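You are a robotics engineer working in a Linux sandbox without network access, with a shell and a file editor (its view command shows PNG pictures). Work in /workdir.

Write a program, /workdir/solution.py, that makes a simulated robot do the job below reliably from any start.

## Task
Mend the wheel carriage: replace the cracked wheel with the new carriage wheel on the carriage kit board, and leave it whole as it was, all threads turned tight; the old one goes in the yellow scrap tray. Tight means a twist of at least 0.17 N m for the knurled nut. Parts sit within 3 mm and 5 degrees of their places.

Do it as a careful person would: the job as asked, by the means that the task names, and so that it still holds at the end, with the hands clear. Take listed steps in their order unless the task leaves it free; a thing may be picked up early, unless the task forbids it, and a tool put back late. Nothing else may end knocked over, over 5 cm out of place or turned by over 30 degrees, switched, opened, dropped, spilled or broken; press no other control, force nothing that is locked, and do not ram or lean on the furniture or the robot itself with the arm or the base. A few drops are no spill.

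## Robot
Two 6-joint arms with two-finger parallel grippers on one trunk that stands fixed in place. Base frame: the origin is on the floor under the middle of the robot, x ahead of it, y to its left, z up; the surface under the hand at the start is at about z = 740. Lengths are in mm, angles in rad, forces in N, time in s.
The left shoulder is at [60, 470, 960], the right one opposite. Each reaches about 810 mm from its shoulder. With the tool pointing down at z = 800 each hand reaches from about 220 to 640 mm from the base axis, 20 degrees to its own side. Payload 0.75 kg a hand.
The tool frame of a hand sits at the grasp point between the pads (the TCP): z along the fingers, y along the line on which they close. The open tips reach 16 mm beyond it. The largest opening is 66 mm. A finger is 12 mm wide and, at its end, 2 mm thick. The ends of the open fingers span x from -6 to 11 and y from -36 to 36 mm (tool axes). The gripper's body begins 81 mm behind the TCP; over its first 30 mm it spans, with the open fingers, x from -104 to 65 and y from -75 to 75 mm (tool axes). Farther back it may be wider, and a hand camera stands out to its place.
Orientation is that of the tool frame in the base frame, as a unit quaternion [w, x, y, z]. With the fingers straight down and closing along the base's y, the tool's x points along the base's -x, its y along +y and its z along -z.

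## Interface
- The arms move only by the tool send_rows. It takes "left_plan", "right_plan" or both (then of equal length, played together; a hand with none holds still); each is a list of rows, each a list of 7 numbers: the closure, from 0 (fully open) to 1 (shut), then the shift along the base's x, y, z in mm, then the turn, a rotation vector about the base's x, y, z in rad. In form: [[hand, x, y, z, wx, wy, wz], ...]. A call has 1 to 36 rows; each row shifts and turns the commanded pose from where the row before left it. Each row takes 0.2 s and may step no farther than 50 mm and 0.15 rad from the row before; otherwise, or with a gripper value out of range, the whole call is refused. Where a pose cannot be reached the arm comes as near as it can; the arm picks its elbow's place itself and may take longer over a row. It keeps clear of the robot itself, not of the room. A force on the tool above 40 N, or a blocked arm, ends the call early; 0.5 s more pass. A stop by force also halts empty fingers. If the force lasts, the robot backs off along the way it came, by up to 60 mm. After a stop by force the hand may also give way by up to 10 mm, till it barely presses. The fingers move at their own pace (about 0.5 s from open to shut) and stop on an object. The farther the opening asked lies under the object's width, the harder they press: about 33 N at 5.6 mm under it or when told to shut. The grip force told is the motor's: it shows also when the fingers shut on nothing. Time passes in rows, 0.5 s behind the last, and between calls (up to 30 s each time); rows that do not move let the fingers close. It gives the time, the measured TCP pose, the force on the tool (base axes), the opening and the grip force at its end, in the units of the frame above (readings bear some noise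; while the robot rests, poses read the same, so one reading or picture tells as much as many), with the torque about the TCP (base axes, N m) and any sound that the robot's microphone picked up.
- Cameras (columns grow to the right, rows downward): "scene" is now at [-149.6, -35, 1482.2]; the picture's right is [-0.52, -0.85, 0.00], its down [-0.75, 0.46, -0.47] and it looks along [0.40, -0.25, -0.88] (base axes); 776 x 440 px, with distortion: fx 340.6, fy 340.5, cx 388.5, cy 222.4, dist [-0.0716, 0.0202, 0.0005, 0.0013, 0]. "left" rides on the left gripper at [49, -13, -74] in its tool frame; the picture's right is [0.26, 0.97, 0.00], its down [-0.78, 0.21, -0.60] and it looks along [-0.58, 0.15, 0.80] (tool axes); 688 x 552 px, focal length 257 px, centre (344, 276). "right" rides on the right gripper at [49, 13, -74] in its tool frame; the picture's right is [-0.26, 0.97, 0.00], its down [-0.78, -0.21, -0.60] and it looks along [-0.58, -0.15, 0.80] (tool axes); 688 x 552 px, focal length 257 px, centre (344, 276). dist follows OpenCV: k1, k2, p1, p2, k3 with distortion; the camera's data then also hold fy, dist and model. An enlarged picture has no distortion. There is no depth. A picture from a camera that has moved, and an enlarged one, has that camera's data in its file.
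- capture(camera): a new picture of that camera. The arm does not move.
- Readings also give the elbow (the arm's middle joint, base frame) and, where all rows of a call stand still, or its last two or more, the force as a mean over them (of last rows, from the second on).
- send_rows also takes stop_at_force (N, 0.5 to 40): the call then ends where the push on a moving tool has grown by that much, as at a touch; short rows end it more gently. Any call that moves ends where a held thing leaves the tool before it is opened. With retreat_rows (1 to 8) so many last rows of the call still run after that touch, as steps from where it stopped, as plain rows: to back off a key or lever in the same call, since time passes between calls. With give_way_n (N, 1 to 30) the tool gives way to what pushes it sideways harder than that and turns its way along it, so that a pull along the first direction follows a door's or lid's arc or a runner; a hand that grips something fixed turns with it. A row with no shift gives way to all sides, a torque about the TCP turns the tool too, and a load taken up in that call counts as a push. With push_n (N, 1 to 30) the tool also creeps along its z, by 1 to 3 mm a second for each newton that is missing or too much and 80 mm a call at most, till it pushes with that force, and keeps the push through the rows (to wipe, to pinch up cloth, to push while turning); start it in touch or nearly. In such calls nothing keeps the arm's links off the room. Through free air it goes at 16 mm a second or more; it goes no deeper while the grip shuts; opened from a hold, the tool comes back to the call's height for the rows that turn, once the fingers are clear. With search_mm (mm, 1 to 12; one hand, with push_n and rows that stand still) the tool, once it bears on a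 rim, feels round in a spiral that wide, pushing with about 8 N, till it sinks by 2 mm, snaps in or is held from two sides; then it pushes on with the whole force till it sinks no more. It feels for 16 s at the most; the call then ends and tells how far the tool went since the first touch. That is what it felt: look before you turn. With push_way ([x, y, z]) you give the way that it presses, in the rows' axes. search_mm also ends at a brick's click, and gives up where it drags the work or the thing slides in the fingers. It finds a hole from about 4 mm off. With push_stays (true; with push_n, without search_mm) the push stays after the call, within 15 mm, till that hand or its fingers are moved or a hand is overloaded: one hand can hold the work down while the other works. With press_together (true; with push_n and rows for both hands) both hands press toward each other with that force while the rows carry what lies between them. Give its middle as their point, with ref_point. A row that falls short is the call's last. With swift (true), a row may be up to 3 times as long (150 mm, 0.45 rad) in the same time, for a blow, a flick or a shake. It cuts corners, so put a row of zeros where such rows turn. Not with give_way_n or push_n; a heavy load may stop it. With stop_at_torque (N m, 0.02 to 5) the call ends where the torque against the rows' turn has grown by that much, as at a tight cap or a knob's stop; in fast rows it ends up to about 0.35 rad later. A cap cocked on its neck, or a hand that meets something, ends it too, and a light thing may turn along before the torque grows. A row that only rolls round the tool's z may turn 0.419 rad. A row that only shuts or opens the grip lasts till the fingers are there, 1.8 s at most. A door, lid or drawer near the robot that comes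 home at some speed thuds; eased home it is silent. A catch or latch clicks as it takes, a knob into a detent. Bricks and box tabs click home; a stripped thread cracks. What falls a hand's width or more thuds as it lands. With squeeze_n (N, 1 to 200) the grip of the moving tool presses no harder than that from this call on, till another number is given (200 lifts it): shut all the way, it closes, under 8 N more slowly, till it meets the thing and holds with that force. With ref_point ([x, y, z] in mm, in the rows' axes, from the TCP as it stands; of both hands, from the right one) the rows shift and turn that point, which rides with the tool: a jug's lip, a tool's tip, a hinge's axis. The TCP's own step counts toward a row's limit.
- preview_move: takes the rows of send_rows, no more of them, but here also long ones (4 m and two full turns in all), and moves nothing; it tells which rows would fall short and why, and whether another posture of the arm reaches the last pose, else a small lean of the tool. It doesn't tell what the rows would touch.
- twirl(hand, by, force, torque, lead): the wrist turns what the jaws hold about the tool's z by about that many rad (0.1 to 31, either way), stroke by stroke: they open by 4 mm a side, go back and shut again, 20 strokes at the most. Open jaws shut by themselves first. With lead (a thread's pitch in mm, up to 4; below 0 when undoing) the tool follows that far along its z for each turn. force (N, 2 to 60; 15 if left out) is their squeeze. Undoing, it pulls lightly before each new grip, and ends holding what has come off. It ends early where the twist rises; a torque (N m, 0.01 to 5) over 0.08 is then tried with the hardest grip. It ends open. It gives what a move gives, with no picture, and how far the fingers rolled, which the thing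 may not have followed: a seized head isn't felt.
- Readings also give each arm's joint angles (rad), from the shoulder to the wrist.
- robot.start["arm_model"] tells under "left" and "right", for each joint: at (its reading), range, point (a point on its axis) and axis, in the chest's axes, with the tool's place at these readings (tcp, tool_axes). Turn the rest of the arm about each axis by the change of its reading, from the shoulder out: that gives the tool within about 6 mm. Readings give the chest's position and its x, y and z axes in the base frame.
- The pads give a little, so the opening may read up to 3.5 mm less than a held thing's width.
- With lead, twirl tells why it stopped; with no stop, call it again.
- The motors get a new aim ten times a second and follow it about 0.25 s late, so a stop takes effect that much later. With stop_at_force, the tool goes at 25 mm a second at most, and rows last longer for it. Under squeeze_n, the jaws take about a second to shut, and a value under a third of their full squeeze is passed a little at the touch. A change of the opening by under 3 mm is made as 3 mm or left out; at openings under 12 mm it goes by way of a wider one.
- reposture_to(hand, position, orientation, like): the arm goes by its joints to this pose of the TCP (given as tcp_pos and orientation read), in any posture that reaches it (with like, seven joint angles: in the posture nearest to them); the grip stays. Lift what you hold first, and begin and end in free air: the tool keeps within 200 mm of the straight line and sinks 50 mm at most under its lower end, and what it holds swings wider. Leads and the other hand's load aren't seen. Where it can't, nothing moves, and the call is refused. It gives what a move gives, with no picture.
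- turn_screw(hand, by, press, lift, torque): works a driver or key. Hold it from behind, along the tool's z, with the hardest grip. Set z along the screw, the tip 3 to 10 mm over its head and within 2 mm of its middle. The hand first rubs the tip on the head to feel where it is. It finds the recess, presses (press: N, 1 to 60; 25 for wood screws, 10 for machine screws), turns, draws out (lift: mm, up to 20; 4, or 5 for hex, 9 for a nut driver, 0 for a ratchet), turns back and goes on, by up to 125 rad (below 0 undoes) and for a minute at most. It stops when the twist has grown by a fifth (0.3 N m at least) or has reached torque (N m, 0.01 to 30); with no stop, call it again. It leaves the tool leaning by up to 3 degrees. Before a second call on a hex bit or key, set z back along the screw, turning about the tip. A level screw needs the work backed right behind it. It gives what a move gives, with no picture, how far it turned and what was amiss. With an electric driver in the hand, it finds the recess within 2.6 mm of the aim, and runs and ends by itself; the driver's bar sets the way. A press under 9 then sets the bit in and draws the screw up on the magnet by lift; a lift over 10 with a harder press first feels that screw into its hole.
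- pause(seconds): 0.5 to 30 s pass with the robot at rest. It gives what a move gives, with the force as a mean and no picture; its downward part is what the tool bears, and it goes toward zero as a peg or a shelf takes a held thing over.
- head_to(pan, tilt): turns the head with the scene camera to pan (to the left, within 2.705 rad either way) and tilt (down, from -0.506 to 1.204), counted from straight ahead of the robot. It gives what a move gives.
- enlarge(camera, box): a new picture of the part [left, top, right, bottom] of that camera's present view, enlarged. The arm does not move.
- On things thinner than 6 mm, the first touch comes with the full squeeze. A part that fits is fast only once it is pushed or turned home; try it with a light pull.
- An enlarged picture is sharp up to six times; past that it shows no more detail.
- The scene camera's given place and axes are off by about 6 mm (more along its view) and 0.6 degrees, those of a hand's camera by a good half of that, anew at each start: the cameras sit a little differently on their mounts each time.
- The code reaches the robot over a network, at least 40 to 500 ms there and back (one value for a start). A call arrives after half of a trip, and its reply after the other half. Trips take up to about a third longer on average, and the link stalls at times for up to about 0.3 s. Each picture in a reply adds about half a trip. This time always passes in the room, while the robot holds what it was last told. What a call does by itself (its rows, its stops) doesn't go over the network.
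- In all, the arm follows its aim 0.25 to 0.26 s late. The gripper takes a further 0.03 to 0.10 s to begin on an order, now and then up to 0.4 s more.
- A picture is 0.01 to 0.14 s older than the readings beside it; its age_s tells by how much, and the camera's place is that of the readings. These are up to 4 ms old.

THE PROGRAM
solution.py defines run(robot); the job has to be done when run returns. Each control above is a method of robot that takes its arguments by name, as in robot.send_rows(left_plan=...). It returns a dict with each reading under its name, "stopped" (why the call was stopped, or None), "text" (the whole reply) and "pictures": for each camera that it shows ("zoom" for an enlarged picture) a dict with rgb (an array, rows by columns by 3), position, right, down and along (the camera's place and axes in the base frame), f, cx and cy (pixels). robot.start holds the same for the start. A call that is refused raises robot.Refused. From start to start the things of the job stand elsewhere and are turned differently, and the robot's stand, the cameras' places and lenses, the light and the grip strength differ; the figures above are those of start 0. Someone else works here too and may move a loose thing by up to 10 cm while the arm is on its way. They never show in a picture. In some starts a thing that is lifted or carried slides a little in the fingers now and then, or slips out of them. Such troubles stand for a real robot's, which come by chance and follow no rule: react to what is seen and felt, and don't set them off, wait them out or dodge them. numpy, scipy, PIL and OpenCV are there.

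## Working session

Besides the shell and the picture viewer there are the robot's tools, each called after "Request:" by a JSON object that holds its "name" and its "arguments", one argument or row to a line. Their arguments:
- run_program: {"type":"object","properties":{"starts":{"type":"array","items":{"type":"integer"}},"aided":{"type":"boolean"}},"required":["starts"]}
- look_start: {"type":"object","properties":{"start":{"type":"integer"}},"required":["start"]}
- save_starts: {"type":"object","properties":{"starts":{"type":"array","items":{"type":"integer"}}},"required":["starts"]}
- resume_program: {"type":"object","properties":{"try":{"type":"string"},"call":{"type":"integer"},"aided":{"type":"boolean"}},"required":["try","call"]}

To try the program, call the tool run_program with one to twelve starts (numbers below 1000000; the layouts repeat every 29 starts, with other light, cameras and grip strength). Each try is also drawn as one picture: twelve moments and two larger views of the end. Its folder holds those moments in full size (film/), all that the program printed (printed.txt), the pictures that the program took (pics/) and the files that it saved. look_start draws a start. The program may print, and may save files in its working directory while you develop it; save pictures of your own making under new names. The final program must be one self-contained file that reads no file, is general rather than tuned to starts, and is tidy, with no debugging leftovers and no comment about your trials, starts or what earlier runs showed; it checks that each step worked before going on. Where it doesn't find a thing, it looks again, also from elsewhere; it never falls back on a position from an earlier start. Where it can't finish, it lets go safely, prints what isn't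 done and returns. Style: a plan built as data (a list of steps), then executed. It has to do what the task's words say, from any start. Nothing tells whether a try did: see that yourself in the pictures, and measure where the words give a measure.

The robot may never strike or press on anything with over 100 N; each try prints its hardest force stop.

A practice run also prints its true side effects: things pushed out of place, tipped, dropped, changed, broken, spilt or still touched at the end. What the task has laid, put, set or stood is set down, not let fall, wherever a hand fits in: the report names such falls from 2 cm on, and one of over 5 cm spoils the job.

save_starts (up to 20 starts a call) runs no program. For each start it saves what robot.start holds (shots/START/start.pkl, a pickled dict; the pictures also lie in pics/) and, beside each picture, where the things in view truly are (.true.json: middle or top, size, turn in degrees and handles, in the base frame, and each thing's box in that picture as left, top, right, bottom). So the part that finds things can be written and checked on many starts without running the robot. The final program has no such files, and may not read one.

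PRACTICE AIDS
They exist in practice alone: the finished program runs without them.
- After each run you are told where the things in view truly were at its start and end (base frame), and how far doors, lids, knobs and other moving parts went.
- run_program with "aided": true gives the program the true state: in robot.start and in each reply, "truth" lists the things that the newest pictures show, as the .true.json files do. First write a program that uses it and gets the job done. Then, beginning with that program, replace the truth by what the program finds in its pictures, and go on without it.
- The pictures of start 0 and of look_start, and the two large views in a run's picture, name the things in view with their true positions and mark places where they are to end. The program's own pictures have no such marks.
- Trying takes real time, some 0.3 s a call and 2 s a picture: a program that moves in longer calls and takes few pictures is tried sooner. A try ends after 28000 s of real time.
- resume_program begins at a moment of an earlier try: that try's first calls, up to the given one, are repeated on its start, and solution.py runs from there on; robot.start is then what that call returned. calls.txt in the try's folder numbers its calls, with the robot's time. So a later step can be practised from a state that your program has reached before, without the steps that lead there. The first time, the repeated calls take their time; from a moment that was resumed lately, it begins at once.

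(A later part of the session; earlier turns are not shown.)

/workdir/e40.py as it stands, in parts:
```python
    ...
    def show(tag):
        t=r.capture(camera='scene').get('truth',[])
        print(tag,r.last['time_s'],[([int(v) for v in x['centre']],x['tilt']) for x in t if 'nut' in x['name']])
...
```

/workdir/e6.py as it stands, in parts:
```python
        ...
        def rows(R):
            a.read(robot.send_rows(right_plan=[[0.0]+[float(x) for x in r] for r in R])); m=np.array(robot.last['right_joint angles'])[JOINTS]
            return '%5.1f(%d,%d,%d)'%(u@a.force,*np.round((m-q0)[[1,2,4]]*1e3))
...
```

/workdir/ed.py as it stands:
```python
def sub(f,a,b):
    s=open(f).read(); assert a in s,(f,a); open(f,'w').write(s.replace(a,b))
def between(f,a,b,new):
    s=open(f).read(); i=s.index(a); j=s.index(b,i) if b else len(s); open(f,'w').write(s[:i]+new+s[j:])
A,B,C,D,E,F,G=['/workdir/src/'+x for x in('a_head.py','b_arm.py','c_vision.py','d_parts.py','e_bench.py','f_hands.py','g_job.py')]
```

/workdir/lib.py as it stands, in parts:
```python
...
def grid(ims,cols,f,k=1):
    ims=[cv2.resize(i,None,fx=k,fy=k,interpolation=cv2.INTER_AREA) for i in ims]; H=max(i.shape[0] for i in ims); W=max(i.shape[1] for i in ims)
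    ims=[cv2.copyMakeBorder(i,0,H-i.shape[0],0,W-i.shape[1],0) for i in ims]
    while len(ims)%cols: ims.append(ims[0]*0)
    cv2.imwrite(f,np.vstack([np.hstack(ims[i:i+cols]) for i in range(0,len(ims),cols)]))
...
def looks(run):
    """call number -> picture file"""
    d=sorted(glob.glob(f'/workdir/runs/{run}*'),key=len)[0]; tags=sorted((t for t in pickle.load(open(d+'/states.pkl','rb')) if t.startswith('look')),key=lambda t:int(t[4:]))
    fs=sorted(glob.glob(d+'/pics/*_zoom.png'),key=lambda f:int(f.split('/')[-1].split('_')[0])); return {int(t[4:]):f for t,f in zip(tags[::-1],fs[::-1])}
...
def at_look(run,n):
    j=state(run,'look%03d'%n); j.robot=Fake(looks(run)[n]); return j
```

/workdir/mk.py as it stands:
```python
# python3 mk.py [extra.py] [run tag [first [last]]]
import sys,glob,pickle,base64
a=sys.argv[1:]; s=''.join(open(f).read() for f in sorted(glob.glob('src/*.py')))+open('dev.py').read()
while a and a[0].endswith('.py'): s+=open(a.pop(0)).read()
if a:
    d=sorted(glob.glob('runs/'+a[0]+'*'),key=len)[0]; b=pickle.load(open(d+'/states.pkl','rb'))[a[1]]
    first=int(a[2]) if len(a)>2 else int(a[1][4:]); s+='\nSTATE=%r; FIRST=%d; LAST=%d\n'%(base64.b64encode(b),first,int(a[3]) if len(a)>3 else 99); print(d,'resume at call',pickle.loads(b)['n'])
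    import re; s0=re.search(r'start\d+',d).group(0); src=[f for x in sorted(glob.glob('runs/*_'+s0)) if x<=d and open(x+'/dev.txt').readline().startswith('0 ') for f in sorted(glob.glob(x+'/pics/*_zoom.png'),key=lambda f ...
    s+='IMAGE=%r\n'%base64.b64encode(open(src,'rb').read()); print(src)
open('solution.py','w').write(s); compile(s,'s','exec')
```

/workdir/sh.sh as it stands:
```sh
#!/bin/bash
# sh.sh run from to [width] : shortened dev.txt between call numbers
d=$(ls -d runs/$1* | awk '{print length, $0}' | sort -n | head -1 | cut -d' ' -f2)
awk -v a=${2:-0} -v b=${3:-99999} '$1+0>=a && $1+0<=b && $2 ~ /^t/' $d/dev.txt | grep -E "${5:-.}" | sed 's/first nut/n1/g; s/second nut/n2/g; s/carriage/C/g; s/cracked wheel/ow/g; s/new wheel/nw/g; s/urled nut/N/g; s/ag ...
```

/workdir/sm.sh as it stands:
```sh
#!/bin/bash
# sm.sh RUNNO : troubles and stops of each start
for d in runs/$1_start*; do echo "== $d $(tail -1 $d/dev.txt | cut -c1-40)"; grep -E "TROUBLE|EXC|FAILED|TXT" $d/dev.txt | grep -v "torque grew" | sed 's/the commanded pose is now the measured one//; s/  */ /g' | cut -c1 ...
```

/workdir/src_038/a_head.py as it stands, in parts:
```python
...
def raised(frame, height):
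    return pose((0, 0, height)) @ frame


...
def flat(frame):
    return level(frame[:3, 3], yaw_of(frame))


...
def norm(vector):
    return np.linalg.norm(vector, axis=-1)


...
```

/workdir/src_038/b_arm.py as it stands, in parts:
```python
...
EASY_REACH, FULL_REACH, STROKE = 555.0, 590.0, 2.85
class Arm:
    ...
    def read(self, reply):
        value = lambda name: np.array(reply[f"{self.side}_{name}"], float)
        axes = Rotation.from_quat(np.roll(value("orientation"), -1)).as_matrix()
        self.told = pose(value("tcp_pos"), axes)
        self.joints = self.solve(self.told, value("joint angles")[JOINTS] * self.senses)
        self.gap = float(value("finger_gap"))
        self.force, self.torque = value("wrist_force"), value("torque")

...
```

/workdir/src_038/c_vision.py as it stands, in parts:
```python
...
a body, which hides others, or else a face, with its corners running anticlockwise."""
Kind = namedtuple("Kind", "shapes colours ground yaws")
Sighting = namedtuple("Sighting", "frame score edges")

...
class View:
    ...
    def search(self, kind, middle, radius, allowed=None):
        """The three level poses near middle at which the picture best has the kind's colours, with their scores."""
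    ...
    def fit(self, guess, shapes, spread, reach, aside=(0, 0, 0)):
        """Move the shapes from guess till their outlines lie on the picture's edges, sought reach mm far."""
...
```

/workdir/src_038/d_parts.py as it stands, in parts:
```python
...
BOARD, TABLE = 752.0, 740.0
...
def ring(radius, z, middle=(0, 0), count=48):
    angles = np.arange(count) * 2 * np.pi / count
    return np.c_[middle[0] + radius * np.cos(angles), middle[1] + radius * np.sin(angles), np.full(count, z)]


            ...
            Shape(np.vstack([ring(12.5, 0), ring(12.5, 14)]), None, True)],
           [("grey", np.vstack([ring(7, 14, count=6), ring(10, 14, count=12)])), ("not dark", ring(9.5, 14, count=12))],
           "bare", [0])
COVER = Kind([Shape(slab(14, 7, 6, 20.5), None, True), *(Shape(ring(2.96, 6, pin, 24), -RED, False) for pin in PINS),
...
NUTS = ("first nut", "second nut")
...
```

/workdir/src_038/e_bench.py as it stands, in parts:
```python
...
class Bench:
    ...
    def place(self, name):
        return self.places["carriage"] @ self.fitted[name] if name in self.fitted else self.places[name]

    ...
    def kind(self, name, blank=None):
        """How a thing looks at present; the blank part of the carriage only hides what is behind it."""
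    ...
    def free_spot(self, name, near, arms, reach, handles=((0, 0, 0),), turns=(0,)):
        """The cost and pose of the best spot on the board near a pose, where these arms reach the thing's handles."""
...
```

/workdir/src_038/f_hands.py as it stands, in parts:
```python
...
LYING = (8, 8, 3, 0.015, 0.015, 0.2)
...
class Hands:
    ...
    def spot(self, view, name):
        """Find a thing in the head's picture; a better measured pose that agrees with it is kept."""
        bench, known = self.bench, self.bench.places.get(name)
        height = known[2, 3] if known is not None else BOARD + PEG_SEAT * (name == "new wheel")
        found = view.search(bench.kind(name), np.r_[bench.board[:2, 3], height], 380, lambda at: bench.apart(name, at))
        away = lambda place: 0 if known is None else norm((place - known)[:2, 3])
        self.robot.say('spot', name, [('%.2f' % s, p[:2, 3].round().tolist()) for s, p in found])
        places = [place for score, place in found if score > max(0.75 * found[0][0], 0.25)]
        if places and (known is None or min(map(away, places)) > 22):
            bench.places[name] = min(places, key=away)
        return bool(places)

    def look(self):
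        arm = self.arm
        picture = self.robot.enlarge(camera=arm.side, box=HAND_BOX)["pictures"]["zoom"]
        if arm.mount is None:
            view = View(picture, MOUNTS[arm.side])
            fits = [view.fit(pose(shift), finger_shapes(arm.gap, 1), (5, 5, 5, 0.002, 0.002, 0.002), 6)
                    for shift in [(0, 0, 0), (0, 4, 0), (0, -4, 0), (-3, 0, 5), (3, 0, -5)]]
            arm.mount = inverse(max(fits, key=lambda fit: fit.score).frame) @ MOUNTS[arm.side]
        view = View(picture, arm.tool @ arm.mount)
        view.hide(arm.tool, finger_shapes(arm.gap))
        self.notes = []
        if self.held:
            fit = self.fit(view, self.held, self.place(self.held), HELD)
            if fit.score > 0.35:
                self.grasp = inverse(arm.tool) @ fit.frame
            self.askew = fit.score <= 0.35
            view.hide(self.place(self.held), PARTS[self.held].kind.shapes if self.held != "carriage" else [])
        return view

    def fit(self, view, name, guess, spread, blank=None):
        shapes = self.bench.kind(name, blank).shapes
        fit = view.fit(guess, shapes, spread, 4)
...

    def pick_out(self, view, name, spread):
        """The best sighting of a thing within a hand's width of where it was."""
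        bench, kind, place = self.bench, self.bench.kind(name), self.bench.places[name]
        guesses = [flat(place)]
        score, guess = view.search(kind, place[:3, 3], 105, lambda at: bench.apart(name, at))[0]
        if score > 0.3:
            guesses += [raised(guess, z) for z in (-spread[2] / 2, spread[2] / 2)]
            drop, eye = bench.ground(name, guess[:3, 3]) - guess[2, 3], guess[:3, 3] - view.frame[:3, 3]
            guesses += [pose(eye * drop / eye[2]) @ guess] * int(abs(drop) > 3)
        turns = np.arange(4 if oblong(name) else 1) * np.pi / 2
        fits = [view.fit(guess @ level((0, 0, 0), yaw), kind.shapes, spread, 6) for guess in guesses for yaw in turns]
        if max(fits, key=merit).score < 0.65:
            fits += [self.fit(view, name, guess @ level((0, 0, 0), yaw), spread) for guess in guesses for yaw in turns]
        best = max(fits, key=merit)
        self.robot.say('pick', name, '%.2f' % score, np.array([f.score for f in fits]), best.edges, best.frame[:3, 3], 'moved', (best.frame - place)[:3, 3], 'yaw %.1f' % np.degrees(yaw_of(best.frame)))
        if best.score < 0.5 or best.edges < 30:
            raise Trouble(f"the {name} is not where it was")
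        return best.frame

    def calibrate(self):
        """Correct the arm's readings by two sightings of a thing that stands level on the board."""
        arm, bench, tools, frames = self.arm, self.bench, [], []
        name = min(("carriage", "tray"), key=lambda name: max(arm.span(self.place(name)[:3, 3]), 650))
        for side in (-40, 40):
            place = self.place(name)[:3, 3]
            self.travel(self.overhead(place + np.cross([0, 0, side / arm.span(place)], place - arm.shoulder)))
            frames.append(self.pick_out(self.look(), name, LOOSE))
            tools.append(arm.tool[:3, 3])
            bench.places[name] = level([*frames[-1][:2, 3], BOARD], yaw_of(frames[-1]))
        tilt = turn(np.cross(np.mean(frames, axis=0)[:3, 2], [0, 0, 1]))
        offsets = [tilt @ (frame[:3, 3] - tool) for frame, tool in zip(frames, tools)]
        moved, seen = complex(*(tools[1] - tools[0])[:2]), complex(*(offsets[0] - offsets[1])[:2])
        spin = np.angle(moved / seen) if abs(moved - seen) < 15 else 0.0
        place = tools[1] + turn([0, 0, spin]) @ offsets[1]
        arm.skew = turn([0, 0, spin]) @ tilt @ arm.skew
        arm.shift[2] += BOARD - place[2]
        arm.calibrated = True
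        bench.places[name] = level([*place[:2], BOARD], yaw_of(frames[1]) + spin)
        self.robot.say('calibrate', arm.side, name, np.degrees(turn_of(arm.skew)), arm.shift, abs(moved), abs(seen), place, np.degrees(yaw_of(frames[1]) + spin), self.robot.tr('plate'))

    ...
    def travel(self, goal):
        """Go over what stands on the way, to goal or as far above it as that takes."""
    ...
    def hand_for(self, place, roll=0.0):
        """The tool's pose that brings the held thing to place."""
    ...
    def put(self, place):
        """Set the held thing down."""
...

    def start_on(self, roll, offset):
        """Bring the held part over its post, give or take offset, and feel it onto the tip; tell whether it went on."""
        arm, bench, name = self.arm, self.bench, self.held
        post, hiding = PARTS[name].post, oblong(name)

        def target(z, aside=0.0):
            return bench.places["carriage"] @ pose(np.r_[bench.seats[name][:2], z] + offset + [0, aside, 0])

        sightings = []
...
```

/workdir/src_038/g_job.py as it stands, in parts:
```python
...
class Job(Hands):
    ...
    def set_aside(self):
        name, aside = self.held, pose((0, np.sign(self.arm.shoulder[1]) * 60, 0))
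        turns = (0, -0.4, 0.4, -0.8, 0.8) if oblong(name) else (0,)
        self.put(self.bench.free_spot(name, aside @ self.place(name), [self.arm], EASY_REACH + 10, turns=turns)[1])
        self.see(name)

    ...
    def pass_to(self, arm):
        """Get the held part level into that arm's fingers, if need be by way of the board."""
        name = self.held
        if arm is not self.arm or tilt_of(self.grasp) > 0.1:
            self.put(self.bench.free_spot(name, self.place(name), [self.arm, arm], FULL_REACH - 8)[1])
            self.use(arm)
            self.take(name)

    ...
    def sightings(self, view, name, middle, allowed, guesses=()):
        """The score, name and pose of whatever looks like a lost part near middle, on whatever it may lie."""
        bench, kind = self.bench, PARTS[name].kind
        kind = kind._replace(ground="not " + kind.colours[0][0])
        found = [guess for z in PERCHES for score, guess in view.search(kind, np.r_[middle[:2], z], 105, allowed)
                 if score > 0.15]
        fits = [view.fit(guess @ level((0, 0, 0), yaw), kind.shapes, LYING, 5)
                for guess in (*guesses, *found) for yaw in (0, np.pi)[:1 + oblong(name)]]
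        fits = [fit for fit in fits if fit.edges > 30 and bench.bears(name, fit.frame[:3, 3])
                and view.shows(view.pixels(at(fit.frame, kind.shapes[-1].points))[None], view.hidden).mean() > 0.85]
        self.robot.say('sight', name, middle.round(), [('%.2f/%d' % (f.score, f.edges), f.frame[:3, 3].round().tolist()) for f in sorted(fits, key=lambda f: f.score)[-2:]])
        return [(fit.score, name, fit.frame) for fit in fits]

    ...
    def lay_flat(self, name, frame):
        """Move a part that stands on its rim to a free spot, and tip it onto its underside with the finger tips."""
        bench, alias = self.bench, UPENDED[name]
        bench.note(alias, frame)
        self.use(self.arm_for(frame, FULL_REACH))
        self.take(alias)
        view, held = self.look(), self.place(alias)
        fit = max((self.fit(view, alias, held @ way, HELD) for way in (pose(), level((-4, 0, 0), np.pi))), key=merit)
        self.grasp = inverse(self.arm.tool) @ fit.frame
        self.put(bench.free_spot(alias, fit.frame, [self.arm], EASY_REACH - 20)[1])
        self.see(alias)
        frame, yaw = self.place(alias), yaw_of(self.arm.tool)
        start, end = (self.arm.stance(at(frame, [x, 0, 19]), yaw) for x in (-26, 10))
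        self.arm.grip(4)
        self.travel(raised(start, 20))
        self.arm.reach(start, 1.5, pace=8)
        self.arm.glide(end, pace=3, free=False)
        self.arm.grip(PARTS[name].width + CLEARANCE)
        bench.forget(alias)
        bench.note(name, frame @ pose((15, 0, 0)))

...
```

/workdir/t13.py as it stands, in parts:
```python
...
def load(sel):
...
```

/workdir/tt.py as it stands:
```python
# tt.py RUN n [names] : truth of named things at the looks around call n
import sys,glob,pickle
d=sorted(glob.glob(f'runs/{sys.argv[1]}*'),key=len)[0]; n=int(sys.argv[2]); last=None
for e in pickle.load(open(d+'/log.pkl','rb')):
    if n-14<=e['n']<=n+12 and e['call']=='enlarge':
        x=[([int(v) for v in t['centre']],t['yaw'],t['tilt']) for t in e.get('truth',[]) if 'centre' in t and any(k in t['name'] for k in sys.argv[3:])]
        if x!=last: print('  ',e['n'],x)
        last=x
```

Request:
{"name": "run_program", "arguments": {
  "starts": [22,23,24,25,26,27,28,10,14,19],
  "aided": true
}}

```text
start 22: the program ran to its end; ended at 904 s after 557 calls; force stops 0; side effects: none; picture: runs/038_start22/film.png
truly, at the start (base frame, mm): carriage plate middle [413.0, -24.0, 776.0], turned -103.0 degrees; carriage wheel middle [368.0, -206.0, 766.0], turned -89.0 degrees; carriage cover middle [413.0, -24.0, 789.0], turned -103.0 degrees; knurled nut middle [423.0, 23.0, 792.0], turned -103.0 degrees; knurled nut middle [402.0, -71.0, 792.0], turned -103.0 degrees; cracked wheel middle [394.0, -20.0, 772.0], turned -103.0 degrees; yellow scrap tray top [484.0, -165.0, 756.0], turned 74.0 degrees; carriage kit board middle [407.0, -66.0, 752.0], turned -89.0 degrees; scrap tray middle [484.0, -165.0, 765.0], turned 74.0 degrees
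truly, at the end (base frame, mm): carriage plate middle [415.0, -25.0, 776.0], turned -103.0 degrees; carriage wheel middle [397.0, -20.0, 773.0], turned -49.0 degrees; carriage cover middle [415.0, -25.0, 789.0], turned -103.0 degrees; knurled nut middle [426.0, 22.0, 792.0], turned -21.0 degrees; knurled nut middle [405.0, -71.0, 792.0], turned 0.0 degrees; cracked wheel middle [476.0, -169.0, 761.0], turned -120.0 degrees; yellow scrap tray top [484.0, -164.0, 756.0], turned 74.0 degrees; scrap tray middle [484.0, -164.0, 765.0], turned 74.0 degrees; carriage kit board middle [407.0, -65.0, 752.0], turned -89.0 degrees

start 23: the program ran to its end; ended at 941 s after 572 calls; force stops 0; side effects: none; picture: runs/038_start23/film.png
truly, at the start (base frame, mm): carriage plate middle [436.0, -18.0, 776.0], turned -147.0 degrees; carriage wheel middle [375.0, -212.0, 766.0], turned -91.0 degrees; carriage cover middle [436.0, -18.0, 789.0], turned -147.0 degrees; knurled nut middle [476.0, 8.0, 792.0], turned -147.0 degrees; knurled nut middle [396.0, -45.0, 792.0], turned -147.0 degrees; cracked wheel middle [426.0, -2.0, 772.0], turned -147.0 degrees; yellow scrap tray top [472.0, -217.0, 756.0], turned -1.0 degrees; carriage kit board middle [417.0, -73.0, 752.0], turned -91.0 degrees; scrap tray middle [472.0, -217.0, 765.0], turned -1.0 degrees
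truly, at the end (base frame, mm): carriage plate middle [435.0, -20.0, 776.0], turned -147.0 degrees; carriage wheel middle [461.0, -24.0, 772.0], turned -146.0 degrees; carriage wheel middle [428.0, -46.0, 772.0], turned -146.0 degrees; carriage wheel middle [425.0, -4.0, 773.0], turned -57.0 degrees; carriage cover middle [435.0, -20.0, 789.0], turned -146.0 degrees; knurled nut middle [475.0, 6.0, 792.0], turned -72.0 degrees; knurled nut middle [395.0, -46.0, 792.0], turned -62.0 degrees; cracked wheel middle [467.0, -220.0, 761.0], turned -162.0 degrees; yellow scrap tray top [472.0, -217.0, 756.0], turned -1.0 degrees; scrap tray middle [472.0, -217.0, 765.0], turned -1.0 degrees; carriage kit board middle [417.0, -73.0, 752.0], turned -91.0 degrees

start 24: the program ran to its end; ended at 980 s after 610 calls; force stops 0; side effects: none; picture: runs/038_start24/film.png
truly, at the start (base frame, mm): carriage plate middle [367.0, -11.0, 776.0], turned -65.0 degrees; carriage wheel middle [401.0, -190.0, 766.0], turned -88.0 degrees; carriage cover middle [367.0, -11.0, 789.0], turned -65.0 degrees; knurled nut middle [347.0, 33.0, 792.0], turned -65.0 degrees; knurled nut middle [387.0, -54.0, 792.0], turned -65.0 degrees; cracked wheel middle [349.0, -18.0, 772.0], turned -65.0 degrees; yellow scrap tray top [535.0, -126.0, 756.0], turned 135.0 degrees; scrap tray middle [535.0, -126.0, 765.0], turned 135.0 degrees; carriage kit board middle [436.0, -48.0, 752.0], turned -88.0 degrees
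truly, at the end (base frame, mm): carriage plate middle [366.0, -9.0, 776.0], turned -66.0 degrees; carriage wheel middle [349.0, -17.0, 772.0], turned -73.0 degrees; carriage cover middle [366.0, -9.0, 789.0], turned -66.0 degrees; knurled nut middle [346.0, 35.0, 792.0], turned 32.0 degrees; knurled nut middle [386.0, -53.0, 792.0], turned 48.0 degrees; cracked wheel middle [528.0, -129.0, 761.0], turned -84.0 degrees; yellow scrap tray top [535.0, -126.0, 756.0], turned 135.0 degrees

start 25: the program ran to its end; ended at 1156 s after 621 calls; force stops 0; side effects: none; picture: runs/038_start25/film.png
truly, at the start (base frame, mm): carriage plate middle [379.0, 45.0, 776.0], turned -86.0 degrees; carriage wheel middle [406.0, -160.0, 766.0], turned -91.0 degrees; carriage cover middle [379.0, 45.0, 789.0], turned -86.0 degrees; knurled nut middle [375.0, 92.0, 792.0], turned -86.0 degrees; knurled nut middle [383.0, -3.0, 792.0], turned -86.0 degrees; cracked wheel middle [360.0, 43.0, 772.0], turned -86.0 degrees; yellow scrap tray top [512.0, -112.0, 756.0], turned 148.0 degrees; carriage kit board middle [450.0, -21.0, 752.0], turned -91.0 degrees; scrap tray middle [512.0, -112.0, 765.0], turned 148.0 degrees
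truly, at the end (base frame, mm): carriage plate middle [379.0, 45.0, 776.0], turned -85.0 degrees; carriage wheel middle [396.0, 66.0, 772.0], turned -84.0 degrees; carriage wheel middle [360.0, 44.0, 772.0], turned -87.0 degrees; carriage cover middle [379.0, 45.0, 789.0], turned -85.0 degrees; knurled nut middle [375.0, 93.0, 792.0], turned 0.0 degrees; knurled nut middle [383.0, -3.0, 792.0], turned 14.0 degrees; cracked wheel middle [505.0, -117.0, 761.0], turned -107.0 degrees; yellow scrap tray top [512.0, -113.0, 756.0], turned 148.0 degrees

start 26: the program ran to its end; ended at 1115 s after 576 calls; force stops 0; side effects: none; picture: runs/038_start26/film.png
truly, at the start (base frame, mm): carriage plate middle [376.0, -31.0, 776.0], turned -90.0 degrees; carriage wheel middle [359.0, -176.0, 766.0], turned -86.0 degrees; carriage cover middle [376.0, -31.0, 789.0], turned -90.0 degrees; knurled nut middle [376.0, 17.0, 792.0], turned -90.0 degrees; knurled nut middle [376.0, -79.0, 792.0], turned -90.0 degrees; cracked wheel middle [357.0, -31.0, 772.0], turned -90.0 degrees; yellow scrap tray top [477.0, -155.0, 756.0], turned -87.0 degrees; scrap tray middle [477.0, -155.0, 765.0], turned -87.0 degrees; carriage kit board middle [390.0, -34.0, 752.0], turned -86.0 degrees
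truly, at the end (base frame, mm): carriage plate middle [378.0, -30.0, 776.0], turned -91.0 degrees; carriage wheel middle [359.0, -30.0, 773.0], turned -50.0 degrees; carriage cover middle [378.0, -30.0, 789.0], turned -91.0 degrees; knurled nut middle [379.0, 18.0, 792.0], turned 6.0 degrees; knurled nut middle [378.0, -78.0, 792.0], turned -7.0 degrees; cracked wheel middle [472.0, -159.0, 761.0], turned -107.0 degrees; yellow scrap tray top [477.0, -154.0, 756.0], turned -87.0 degrees; scrap tray middle [477.0, -154.0, 765.0], turned -87.0 degrees

start 27: the program ran to its end; ended at 1030 s after 595 calls; force stops 0; side effects: none; picture: runs/038_start27/film.png
truly, at the start (base frame, mm): carriage plate middle [463.0, 62.0, 776.0], turned -45.0 degrees; carriage wheel middle [377.0, -184.0, 766.0], turned -89.0 degrees; carriage cover middle [463.0, 62.0, 789.0], turned -45.0 degrees; knurled nut middle [429.0, 96.0, 792.0], turned -45.0 degrees; knurled nut middle [497.0, 28.0, 792.0], turned -45.0 degrees; cracked wheel middle [450.0, 49.0, 772.0], turned -45.0 degrees; yellow scrap tray top [429.0, -95.0, 756.0], turned 23.0 degrees; scrap tray middle [429.0, -95.0, 765.0], turned 23.0 degrees; carriage kit board middle [414.0, -44.0, 752.0], turned -89.0 degrees
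truly, at the end (base frame, mm): carriage plate middle [464.0, 64.0, 776.0], turned -45.0 degrees; carriage wheel middle [462.0, 90.0, 772.0], turned -45.0 degrees; carriage wheel middle [491.0, 62.0, 772.0], turned -45.0 degrees; carriage wheel middle [451.0, 50.0, 772.0], turned -24.0 degrees; carriage cover middle [464.0, 64.0, 789.0], turned -45.0 degrees; knurled nut middle [430.0, 97.0, 792.0], turned 44.0 degrees; knurled nut middle [498.0, 30.0, 792.0], turned 57.0 degrees; cracked wheel middle [424.0, -100.0, 761.0], turned -78.0 degrees; yellow scrap tray top [429.0, -95.0, 756.0], turned 23.0 degrees; scrap tray middle [429.0, -95.0, 765.0], turned 23.0 degrees

start 28: the program ran to its end; ended at 896 s after 552 calls; force stops 0; side effects: none; picture: runs/038_start28/film.png
truly, at the start (base frame, mm): carriage plate middle [389.0, -55.0, 776.0], turned -123.0 degrees; carriage wheel middle [415.0, -48.0, 772.0], turned -123.0 degrees; carriage wheel middle [393.0, -82.0, 772.0], turned -123.0 degrees; carriage wheel middle [362.0, -151.0, 766.0], turned -88.0 degrees; carriage cover middle [389.0, -55.0, 789.0], turned -123.0 degrees; knurled nut middle [415.0, -15.0, 792.0], turned -123.0 degrees; knurled nut middle [363.0, -96.0, 792.0], turned -123.0 degrees; cracked wheel middle [373.0, -45.0, 772.0], turned -123.0 degrees; yellow scrap tray top [425.0, -244.0, 756.0], turned -88.0 degrees; scrap tray middle [425.0, -244.0, 765.0], turned -88.0 degrees; carriage kit board middle [398.0, -10.0, 752.0], turned -88.0 degrees
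truly, at the end (base frame, mm): carriage plate middle [388.0, -55.0, 776.0], turned -123.0 degrees; carriage wheel middle [414.0, -47.0, 772.0], turned -123.0 degrees; carriage wheel middle [392.0, -81.0, 772.0], turned -123.0 degrees; carriage wheel middle [372.0, -44.0, 773.0], turned -121.0 degrees; carriage cover middle [388.0, -55.0, 789.0], turned -123.0 degrees; knurled nut middle [414.0, -14.0, 792.0], turned -52.0 degrees; knurled nut middle [362.0, -95.0, 792.0], turned -23.0 degrees; cracked wheel middle [419.0, -247.0, 761.0], turned -147.0 degrees; yellow scrap tray top [425.0, -244.0, 756.0], turned -88.0 degrees; scrap tray middle [425.0, -244.0, 765.0], turned -88.0 degrees

start 10: the program ran to its end; ended at 939 s after 555 calls; force stops 0; side effects: none; picture: runs/038_start10/film.png
truly, at the start (base frame, mm): carriage plate middle [486.0, -191.0, 776.0], turned -92.0 degrees; carriage wheel middle [377.0, -242.0, 766.0], turned -88.0 degrees; carriage cover middle [486.0, -191.0, 789.0], turned -92.0 degrees; knurled nut middle [488.0, -143.0, 792.0], turned -92.0 degrees; knurled nut middle [485.0, -239.0, 792.0], turned -92.0 degrees; cracked wheel middle [468.0, -190.0, 772.0], turned -92.0 degrees; yellow scrap tray top [341.0, -122.0, 756.0], turned 120.0 degrees; scrap tray middle [341.0, -122.0, 765.0], turned 120.0 degrees; carriage kit board middle [412.0, -100.0, 752.0], turned -88.0 degrees; leaflet middle [704.0, 52.0, 873.0], turned -91.0 degrees; microfibre cloth middle [605.0, -609.0, 762.0], its own corners [[598.0, -582.0, 741.0], [566.0, -686.0, 741.0], [697.0, -631.0, 741.0], [665.0, -501.0, 741.0]], 21% lying open
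truly, at the end (base frame, mm): carriage plate middle [478.0, -188.0, 776.0], turned -100.0 degrees; carriage wheel middle [460.0, -185.0, 772.0], turned -97.0 degrees; carriage cover middle [479.0, -188.0, 789.0], turned -100.0 degrees; knurled nut middle [486.0, -141.0, 792.0], turned 20.0 degrees; knurled nut middle [470.0, -236.0, 792.0], turned 9.0 degrees; cracked wheel middle [338.0, -125.0, 761.0], turned -73.0 degrees; yellow scrap tray top [341.0, -121.0, 756.0], turned 120.0 degrees; scrap tray middle [341.0, -121.0, 765.0], turned 120.0 degrees; carriage kit board middle [413.0, -100.0, 752.0], turned -88.0 degrees
Trying to put the second nut back: the second nut is not where it should be

start 14: the program ran to its end; ended at 1367 s after 699 calls; force stops 0; side effects: none; picture: runs/038_start14/film.png
truly, at the start (base frame, mm): carriage plate middle [469.0, 57.0, 776.0], turned -92.0 degrees; carriage wheel middle [377.0, -186.0, 766.0], turned -90.0 degrees; carriage cover middle [469.0, 57.0, 789.0], turned -92.0 degrees; knurled nut middle [470.0, 105.0, 792.0], turned -92.0 degrees; knurled nut middle [467.0, 9.0, 792.0], turned -92.0 degrees; cracked wheel middle [450.0, 57.0, 772.0], turned -92.0 degrees; yellow scrap tray top [286.0, -167.0, 756.0], turned 86.0 degrees; scrap tray middle [286.0, -167.0, 765.0], turned 86.0 degrees; carriage kit board middle [416.0, -46.0, 752.0], turned -90.0 degrees
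truly, at the end (base frame, mm): carriage plate middle [473.0, 55.0, 776.0], turned -91.0 degrees; carriage wheel middle [454.0, 56.0, 772.0], turned -79.0 degrees; carriage cover middle [473.0, 55.0, 789.0], turned -92.0 degrees; knurled nut middle [474.0, 103.0, 792.0], turned -15.0 degrees; knurled nut middle [472.0, 7.0, 792.0], turned -10.0 degrees; cracked wheel middle [282.0, -174.0, 761.0], turned -130.0 degrees; yellow scrap tray top [287.0, -167.0, 756.0], turned 86.0 degrees; scrap tray middle [287.0, -167.0, 765.0], turned 86.0 degrees
Trying to put the cracked wheel in the scrap tray: the fingers did not close on the cracked wheel

start 19: the program ran to its end; ended at 1095 s after 551 calls; force stops 0; side effects: none; picture: runs/038_start19/film.png
truly, at the start (base frame, mm): carriage plate middle [465.0, -57.0, 776.0], turned -105.0 degrees; carriage wheel middle [458.0, -222.0, 766.0], turned -86.0 degrees; carriage cover middle [465.0, -57.0, 789.0], turned -105.0 degrees; knurled nut middle [477.0, -10.0, 792.0], turned -105.0 degrees; knurled nut middle [453.0, -103.0, 792.0], turned -105.0 degrees; cracked wheel middle [446.0, -52.0, 772.0], turned -105.0 degrees; yellow scrap tray top [476.0, -292.0, 756.0], turned -84.0 degrees; scrap tray middle [476.0, -292.0, 765.0], turned -84.0 degrees; carriage kit board middle [489.0, -79.0, 752.0], turned -86.0 degrees
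truly, at the end (base frame, mm): carriage plate middle [467.0, -55.0, 776.0], turned -105.0 degrees; carriage wheel middle [448.0, -51.0, 773.0], turned -158.0 degrees; carriage cover middle [467.0, -56.0, 789.0], turned -105.0 degrees; knurled nut middle [479.0, -9.0, 792.0], turned -2.0 degrees; knurled nut middle [455.0, -102.0, 792.0], turned 5.0 degrees; cracked wheel middle [467.0, -295.0, 761.0], turned -127.0 degrees; yellow scrap tray top [476.0, -292.0, 756.0], turned -84.0 degrees; scrap tray middle [476.0, -292.0, 765.0], turned -84.0 degrees; solder station heat knob middle [89.0, -788.0, 878.0], turned to 0.0 degrees (shut 0.0, open 270.0); solder station middle [8.0, -740.0, 918.0], turned 90.0 degrees
truly, parts that move: solder station heat knob turns from 0 (shut) to 270 (open) degrees: 0 at the start, 0 to 0 on the way, 0 at the end
```

```bash
cd /workdir; ./sm.sh 038 150 4 | grep -v "=== end"; python3 hs.py 038 | sed "s/'//g"; grep -h final runs/038_*/dev.txt | awk '{printf "%.1f ", $NF}'; echo; python3 mv.py 038; ./sh.sh 038_start14 0 9999 200 | grep -B9 -A12 TROUBLE | grep -v spot
```

```text
425 t718 see FAILED second nut 0.00/0 [0. 0. 0.] [0. 0. 0.]
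425 t718 TROUBLE the second nut is not where it should be
255 t518 TROUBLE the fingers did not close on the cracked wheel
start10 right F (13, 102) see {carr: 0.91, nut: 0.61, cove: 0.94, crac: 0.77, new : 0.63} pick {carr: 0.8, tray: 0.96, new : 1.0, cove: 1.0, nut: 1.0} miss [4, 2, 13, 2] spin [] ....S..S str 7
start14 left F (20, 255) see {carr: 0.69, nut: 0.42, cove: 0.94, crac: 0.42, new : 0.67} pick {carr: 0.85, tray: 0.79, crac: 0.63, new : 1.0, cove: 1.0, nut: 0.94} miss [3, 4, 6, 9] spin [] ....S..S str 6
start19 right F (17, 534) see {carr: 0.71, nut: 0.53, cove: 0.95, crac: 0.76, new : 0.59} pick {carr: 0.79, tray: 0.96, new : 0.95, cove: 1.0, nut: 0.97} miss [3, 4, 4, 2] spin [(324, -6)] ....S..S str 6
start22 right F (14, 381) see {carr: 0.81, nut: 0.62, cove: 0.96, crac: 0.86, new : 0.66} pick {carr: 0.8, tray: 0.99, new : 1.0, cove: 1.0, nut: 0.98} miss [2, 2, 2, 2, 4] spin [] ....S..S str 3
start23 right F (17, 18) see {carr: 0.78, nut: 0.65, cove: 0.97, crac: 0.85, new : 0.65} pick {carr: 0.85, tray: 0.97, new : 1.0, cove: 1.0, nut: 1.0} miss [3, 2, 2, 2] spin [] ....S..S str 6
start24 right F (14, 220) see {carr: 0.72, nut: 0.81, cove: 0.96, crac: 0.81, new : 0.63} pick {carr: 0.76, tray: 1.0, new : 1.0, cove: 1.0, nut: 1.0} miss [3, 4, 4, 3] spin [(359, -5)] ....S..x..x..S str 5
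start25 left F (14, 553) see {carr: 0.75, nut: 0.61, cove: 0.97, crac: 0.76, new : 0.63} pick {carr: 0.86, crac: 0.92, tray: 0.98, new : 1.0, cove: 1.0, nut: 1.0} miss [2, 6, 2, 2] spin [] ....S..S str 5
start26 right F (14, 503) see {carr: 0.82, nut: 0.59, cove: 0.96, crac: 0.87, new : 0.61} pick {carr: 0.76, tray: 0.96, new : 1.0, cove: 1.0, nut: 0.95} miss [3, 6, 3, 5] spin [] ....S..S str 7
start27 left F (13, 528) see {carr: 0.81, nut: 0.48, cove: 0.97, crac: 0.72, new : 0.6} pick {carr: 0.87, tray: 0.91, crac: 0.79, new : 1.0, cove: 1.0, nut: 1.0} miss [2, 2, 2, 4] spin [] ....S..S str 3
start28 right F (13, 486) see {carr: 0.68, nut: 0.62, cove: 0.96, crac: 0.77, new : 0.72} pick {carr: 0.77, tray: 0.96, new : 1.0, cove: 1.0, nut: 1.0} miss [2, 2, 2, 2] spin [(518, -12)] ....S..S str 2
32.8 33.4 33.3 33.0 33.8 33.6 33.8 33.6 33.2 33.6 33.0 33.1 34.1 32.4 33.5 32.2 33.0 32.7 32.7 32.8 
038_start10 425 t718 knurled nut [ 527 -386  759] 0 from [[483, -307, 759], [406, -194, 768]] hand [ 483 -305  793]
038_start10 495 t836 carriage plate [ 478 -189  776] 0 from [[486, -191, 776]] hand [ 471 -234  806]
038_start14 137 t285 carriage plate [421 101 776] 0 from [[469, 57, 776], [419, 109, 777]] hand [423  49 803]
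038_start14 213 t432 carriage cover [315  59 762] 0 from [[333, 108, 762]] hand [398  93 804]
038_start14 260 t525 cracked wheel [326 -36 758] 0 from [[349, -4, 761]] hand [248 400 994]
038_start14 464 t901 carriage plate [413  99 776] 0 from [[419, 109, 777], [421, 101, 776]] hand [410 143 809]
038_start19 323 t625 carriage plate [411 -97 776] 0 from [[465, -57, 776], [419, -103, 776]] hand [431 -50 810]
038_start23 100 t171 carriage plate [384 -71 776] 0 from [[436, -18, 776], [377, -76, 777]] hand [422 -39 811]
038_start24 366 t588 carriage plate [370 -54 776] 0 from [[367, -11, 776], [380, -56, 777]] hand [363   0 804]
038_start25 522 t968 carriage plate [363  60 776] 0 from [[379, 45, 776], [371, 63, 778]] hand [370  14 802]
038_start26 460 t878 carriage plate [344 -59 776] 0 from [[376, -31, 776], [352, -58, 777]] hand [345 -97 811]
038_start28 208 t358 knurled nut [ 426 -159  759] 0 from [[422, -91, 759], [302, -171, 759]] hand [351 -42 879]
038_start28 517 t847 carriage plate [351 -55 776] 0 from [[389, -55, 776], [340, -51, 776]] hand [322 -93 805]
232 pick tray 0.92 [1. 0.72 1. 0.72 1. 0.73 1. 0.73 1. 0.72 1. 0.72] 213 [287.03 -158.99 753.11] moved [2.25 1.71 1.11] yaw 83.0
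234 pick tray 0.93 [0.79 0.45 0.79 0.45 0.79 0.78 0.79 0.78 0.79 0.69 0.79 0.69] 177 [284.61 -161.82 748.68] moved [-2.42 -2.83 -3.32] yaw 83.2
234 calibrate right tray [-1.22 0.38 2.79] [0. 0. 2.61] 80.9330587584579 81.31415532934196 [285.74 -163.43 749.39] 85.98279731145297 P[414, 99, 776] y-85.0 t0
236 pick ow 0.93 [0.6 0.59 0.59 0.63 0.59 0.61] 55 [347.07 -0.85 752.65] moved [-2.74 4.69 0.65] yaw -94.5
236 roll 0.0
239 see ow 0.43/52 [0.72 5.68 -2.07] [-0. 0.2 -5.9]
247 see ow 0.42/59 [-0.43 -4.52 1.05] [-0. 0. 1.5]
247 straighten
254 pinch ow 0.0 [7.81 0. 26.37]
255 TROUBLE the fingers did not close on the ow
265 sight ow [330. -29. 752.] [('0.79/61', [330.0, -43.0, 751.0])]
265 sight upended ow [330. -29. 752.] []
267 sight ow [330. -29. 752.] [('0.74/58', [330.0, -43.0, 751.0])]
267 sight upended ow [330. -29. 752.] []
269 sight ow [330. -29. 752.] [('0.90/75', [330.0, -43.0, 751.0])]
```

```bash
cd /workdir && ./sh.sh 038_start14 213 232 170 | grep -v spot;  python3 tt.py 038_start14 228 cracked; python3 tt.py 038_start14 250 cracked; cat > t27.py <<'E'
from lib import *
import sys
L=looks(sys.argv[1]); ims=[]
for n in sorted(L):
    if n<int(sys.argv[2]) or n>int(sys.argv[3]): continue
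    im=cv2.imread(L[n]); cv2.putText(im,str(n),(10,40),0,1.2,(0,0,255),2); ims.append(im)
grid(ims,int(sys.argv[5]) if len(sys.argv)>5 else 4,'v/a.png',float(sys.argv[4]))
E
python3 t27.py 038_start14 217 248 0.48
```

```text
213 see C 0.74/255 [-1.84 -0.52 -0.46] [-0.5 -0.3 -0.9] local [0. -19. 15.]
216 see C 0.69/255 [-0.45 0.28 -0.25] [-0.7 -0.4 -0.1] local [0. -19. 15.]
217 pinch ow 22.5 [0.56 0. 16.99]
219 see ow 0.76/91 [0.21 0.1 0.13] [-0.1 -0.5 -0.1]
222 see ow 0.88/107 [0.37 -0.28 -1.07] [0. 0.1 -0.4]
226 put ow [0.55 -0.78 4.83] [-3.4 5.8 3.5]
232 pick tray 0.92 [1. 0.72 1. 0.72 1. 0.73 1. 0.73 1. 0.72 1. 0.72] 213 [287.03 -158.99 753.11] moved [2.25 1.71 1.11] yaw 83.0
   216 [([397, 95, 772], -83.0, 0)]
   219 [([396, 95, 795], -83.0, 0)]
   222 [([346, -2, 812], -94.0, 1)]
   232 [([349, -4, 761], -95.0, 23)]
   236 [([349, -4, 761], -95.0, 23)]
   247 [([351, -10, 758], -91.0, 0)]
   260 [([326, -36, 758], -124.0, 0)]
```

View /workdir/v/a.png

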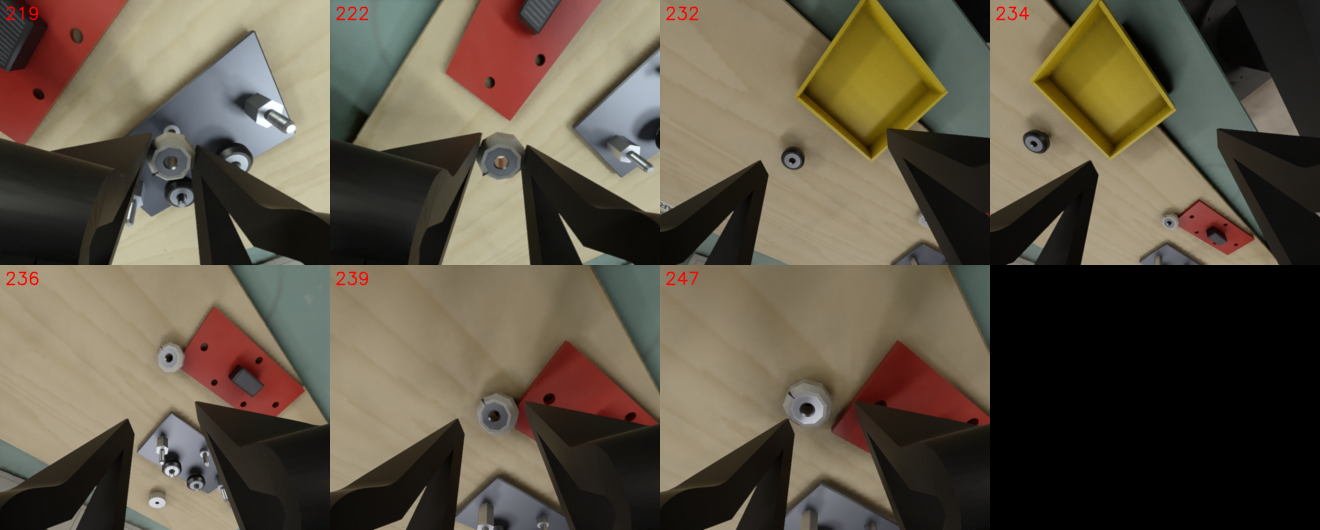

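```bash
cd /workdir && python3 - <<'E'
from ed import *
sub(F,"def pick_out(self, view, name, spread):","def pick_out(self, view, name, spread, least=0.5):")
sub(F,"if best.score < 0.5 or best.edges < 30:","if best.score < least or best.edges < 30:")
sub(F,'''    def calibrate(self):''','''    def refresh(self, view):
        """Follow those loose parts that a picture clearly shows elsewhere than they were."""
        bench = self.bench
        for name in [name for name in bench.seats if name in bench.places]:
            with suppress(Trouble):
                frame = flat(self.pick_out(view, name, LYING, least=0.75))
                if norm((frame - bench.places[name])[:2, 3]) > 12:
                    self.robot.say('REFRESHED', name, frame[:3, 3], bench.places[name][:3, 3])
                    bench.places[name] = frame

    def calibrate(self):''')
sub(F,'''                break
        return view

    def see(''','''                break
        self.refresh(view)
        return view

    def see(''')
sub(F,'''    def start_on(self''','''    def set_down(self, near, arms, reach, turns=(0,)):
        """Put the held thing on a free spot near a pose, after a look at what lies round it."""
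        def choose():
            return self.bench.free_spot(self.held, near, arms, reach, turns=turns)[1]

        self.travel(raised(self.hand_for(choose()), 8 if self.held == "carriage" else 40))
        self.refresh(self.look())
        self.put(choose())

    def start_on(self''')
sub(G,"self.put(self.bench.free_spot(name, aside @ self.place(name), [self.arm], EASY_REACH + 10, turns=turns)[1])","self.set_down(aside @ self.place(name), [self.arm], EASY_REACH + 10, turns)")
sub(G,"self.put(self.bench.free_spot(name, self.place(name), [self.arm, arm], FULL_REACH - 8)[1])","self.set_down(self.place(name), [self.arm, arm], FULL_REACH - 8)")
sub(G,"self.put(bench.free_spot(alias, fit.frame, [self.arm], EASY_REACH - 20)[1])","self.set_down(fit.frame, [self.arm], EASY_REACH - 20)")
E
cat > t32.py <<'E'
# refresh on all recorded overhead / set-down looks
from lib import *
import sys,re
for d in sorted(glob.glob('runs/'+sys.argv[1]+'*')):
    run=d[5:]; L=looks(run); T=open(d+'/dev.txt').read().split('\n'); log={e['n']:e for e in pickle.load(open(d+'/log.pkl','rb'))}
    ns=[int(l.split()[0]) for l in T if ' pick ' in l]+[int(a.split()[0]) for a,b in zip(T,T[1:]) if ' put ' in b and '===' not in b and ' see ' in a]
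    t=time.time(); c=0
    for n in sorted(set(ns)):
        if n not in L: continue
        j=at_look(run,n); c+=1
        def say(*a):
            if a[0]=='REFRESHED':
                tr=[x['centre'] for x in log[n].get('truth',[]) if 'centre' in x and a[1].split()[-1] in x['name']]
                print(run,n,a[1],a[2].round(),'was',a[3].round(),'err %.0f'%min([norm(np.array(x[:2])-a[2][:2]) for x in tr],default=999))
        j.robot.say=say
        if j.arm.calibrated: j.refresh(j.look())
    print(run,c,'%.0f s'%(time.time()-t),flush=True)
E
(python3 t32.py 038_start1 > v/1.txt & python3 t32.py 038_start2 > v/2.txt; wait); cat v/1.txt v/2.txt
```

```text
038_start10 208 new wheel [ 379. -236.  762.] was [ 371. -246.  760.] err 6
038_start10 29 3 s
038_start14 222 cover [317.  53. 751.] was [334. 103. 753.] err 6
038_start14 236 cover [312.  63. 755.] was [334. 103. 753.] err 6
038_start14 339 new wheel [329. -60. 754.] was [321. -49. 752.] err 7
038_start14 378 cover [323.  51. 752.] was [321.  64. 753.] err 7
038_start14 40 7 s
038_start19 96 new wheel [ 460. -222.  760.] was [ 443. -217.  760.] err 2
038_start19 104 first nut [ 461. -222.  753.] was [ 495. -143.  752.] err 87
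038_start19 176 new wheel [ 459. -221.  762.] was [ 443. -217.  760.] err 2
038_start19 196 new wheel [ 461. -222.  759.] was [ 443. -217.  760.] err 3
038_start19 219 second nut [ 459. -222.  753.] was [ 378. -209.  752.] err 82
038_start19 221 first nut [ 460. -222.  753.] was [ 495. -143.  752.] err 83
038_start19 31 6 s
038_start22 33 3 s
038_start23 31 3 s
038_start24 31 4 s
038_start25 37 4 s
038_start26 107 new wheel [ 359. -168.  761.] was [ 342. -171.  760.] err 8
038_start26 207 new wheel [ 358. -166.  762.] was [ 342. -171.  760.] err 10
038_start26 231 new wheel [ 360. -169.  760.] was [ 342. -171.  760.] err 7
038_start26 31 3 s
038_start27 37 5 s
038_start28 233 first nut [ 427. -162.  751.] was [422. -95. 753.] err 4
038_start28 280 first nut [ 428. -163.  752.] was [422. -95. 753.] err 4
038_start28 297 first nut [ 427. -162.  752.] was [422. -95. 753.] err 4
038_start28 32 5 s
```

```bash
cd /workdir && python3 - <<'E'
from lib import *
for n in(104,219,221):
    j=at_look('038_start19',n); v=j.look()
    for nm in NUTS:
        if nm in j.bench.places:
            try: j.pick_out(v,nm,LYING)
            except Trouble: pass
E
for k in "nut" "new wheel" "cracked wheel" cover; do echo $k; grep -h " pick .*$k" runs/03[78]_*/dev.txt runs/02[78]_*/dev.txt | grep -v upended | sed -E 's/.*(nut|wheel|cover) ([0-9.]+) \[.*/\2/' | sort -n | head -12 | tr '\n' ' '; echo; done
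```

```text
pick first nut 0.44 [0.   0.83 0.85] 50 [ 460.75 -222.41  752.73] moved [-34.5  -79.77   0.39] yaw 8.3
pick first nut 1.00 [0.9  0.83 0.92] 49 [ 493.54 -146.26  755.6 ] moved [-1.71 -3.62  3.26] yaw -1.9
pick second nut 0.46 [0.   0.76 0.75] 49 [ 459.   -222.14  752.71] moved [ 80.76 -13.41   0.33] yaw -8.2
pick first nut 0.40 [0.   0.89 0.96] 55 [ 460.05 -222.33  752.81] moved [-35.19 -79.69   0.47] yaw 8.1
pick second nut 0.43 [1. 1. 1.] 51 [ 379.76 -208.84  752.19] moved [ 1.52 -0.11 -0.19] yaw 55.1
nut
0.55 0.55 0.56 0.56 0.79 0.99 1.00 1.00 1.00 1.00 1.00 1.00 
new wheel
0.54 0.54 0.56 0.56 0.57 0.58 0.62 0.64 0.64 0.64 0.65 0.65 
cracked wheel
0.42 0.43 0.44 0.44 0.44 0.44 0.45 0.78 0.88 0.93 0.94 0.95 
cover
0.78 0.83 0.85 0.87 0.89 0.93 0.93 0.95 0.95 0.96 0.96 0.96 
```

```bash
cd /workdir && python3 - <<'E'
from ed import *
sub(C,'Kind = namedtuple("Kind", "shapes colours ground yaws")\n','''Kind = namedtuple("Kind", "shapes colours ground yaws least", defaults=[0.3])
Kind.__doc__ = """How a thing looks: its shapes, the colours at points on it, the colour round it, the turns to try,
and the least score with which its colours show."""
''')
sub(D,'''("not dark", ring(9.5, 14, count=12))],
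           "bare", [0])''','''("not dark", ring(9.5, 14, count=12))],
           "bare", [0], 0.65)''')
sub(F,"        if score > 0.3:\n            guesses +=","        if score > kind.least:\n            guesses +=")
sub(F,"score > max(0.75 * found[0][0], 0.25)]","score > max(0.75 * found[0][0], kind.least - 0.05)]")
sub(F,"        bench, known = self.bench, self.bench.places.get(name)\n","        bench, kind, known = self.bench, self.bench.kind(name), self.bench.places.get(name)\n")
sub(F,"found = view.search(bench.kind(name), np.r_","found = view.search(kind, np.r_")
sub(G,"                 if score > 0.15]","                 if score > kind.least - 0.15]")
E
python3 t32.py 038_start19
cat > e51.py <<'E'

DROPS={}
def dropper(job,name,where,nth=1):
    """open the fingers unknown to the program while it carries name; where: 'mid' of the nth high travel, or 'over' its end"""
    robot=job.robot; real=robot._r; st={'k':0}
    class Wrap:
        def __getattr__(s,a): return getattr(real,a)
        def send_rows(s,**k):
            key=[a for a in k if a.endswith('_plan')][0]; rows=k[key]
            if job.held==name and st['k']<nth and norm(np.sum(rows,0)[1:3])>(40 if where=='mid' else 30) and job.place(name)[2,3]>BOARD+35:
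                st['k']+=1
                if st['k']==nth:
                    cut=len(rows)//2-1 if where=='mid' else len(rows)
                    real.send_rows(**{key:rows[:cut]}); robot.n+=1
                    real.send_rows(**{key:[[0.5,0,0,0,0,0,0]]*2+[[1,0,0,0,0,0,0]]}); robot.n+=1; robot.say('DROPPED',name)
                    return real.send_rows(**{key:rows[cut:]+[[1,0,0,0,0,0,0]]})
            return real.send_rows(**k)
    robot._r=Wrap()
PLANS=[{2:('first nut','mid'),7:('new wheel','over'),9:('first nut','over')},
       {3:('second nut','over'),6:('cracked wheel','mid'),8:('cover','mid'),11:('second nut','mid')},
       {4:('cover','over'),7:('new wheel','mid'),9:('first nut','mid')}]
def before(job,i):
    if not hasattr(job.robot,'real0') or callable(job.robot.real0): job.robot.real0=[job.robot._r]
    job.robot._r=job.robot.real0[0]
    plan=PLANS[int(abs(job.robot.start['left_tcp_pos'][0])*10)%3]
    if i in plan: dropper(job,*plan[i])
E
python3 - <<'E'
import pickle
print([(s,int(abs(pickle.load(open(f'/workdir/shots/{s}/start.pkl','rb'))['left_tcp_pos'][0])*10)%3) for s in range(29)])
E
python3 mk.py e51.py
```

```text
038_start19 96 new wheel [ 460. -222.  760.] was [ 443. -217.  760.] err 2
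038_start19 104 new wheel [ 461. -222.  759.] was [ 443. -217.  760.] err 3
038_start19 176 new wheel [ 459. -221.  762.] was [ 443. -217.  760.] err 2
038_start19 196 new wheel [ 461. -222.  759.] was [ 443. -217.  760.] err 3
038_start19 219 new wheel [ 459. -222.  759.] was [ 443. -217.  760.] err 1
038_start19 221 new wheel [ 460. -222.  759.] was [ 443. -217.  760.] err 2
038_start19 31 5 s
[(0, 0), (1, 1), (2, 1), (3, 2), (4, 0), (5, 0), (6, 1), (7, 2), (8, 1), (9, 2), (10, 0), (11, 2), (12, 2), (13, 2), (14, 1), (15, 2), (16, 1), (17, 2), (18, 1), (19, 2), (20, 0), (21, 2), (22, 1), (23, 0), (24, 2), (25, 2), (26, 0), (27, 2), (28, 1)]
```

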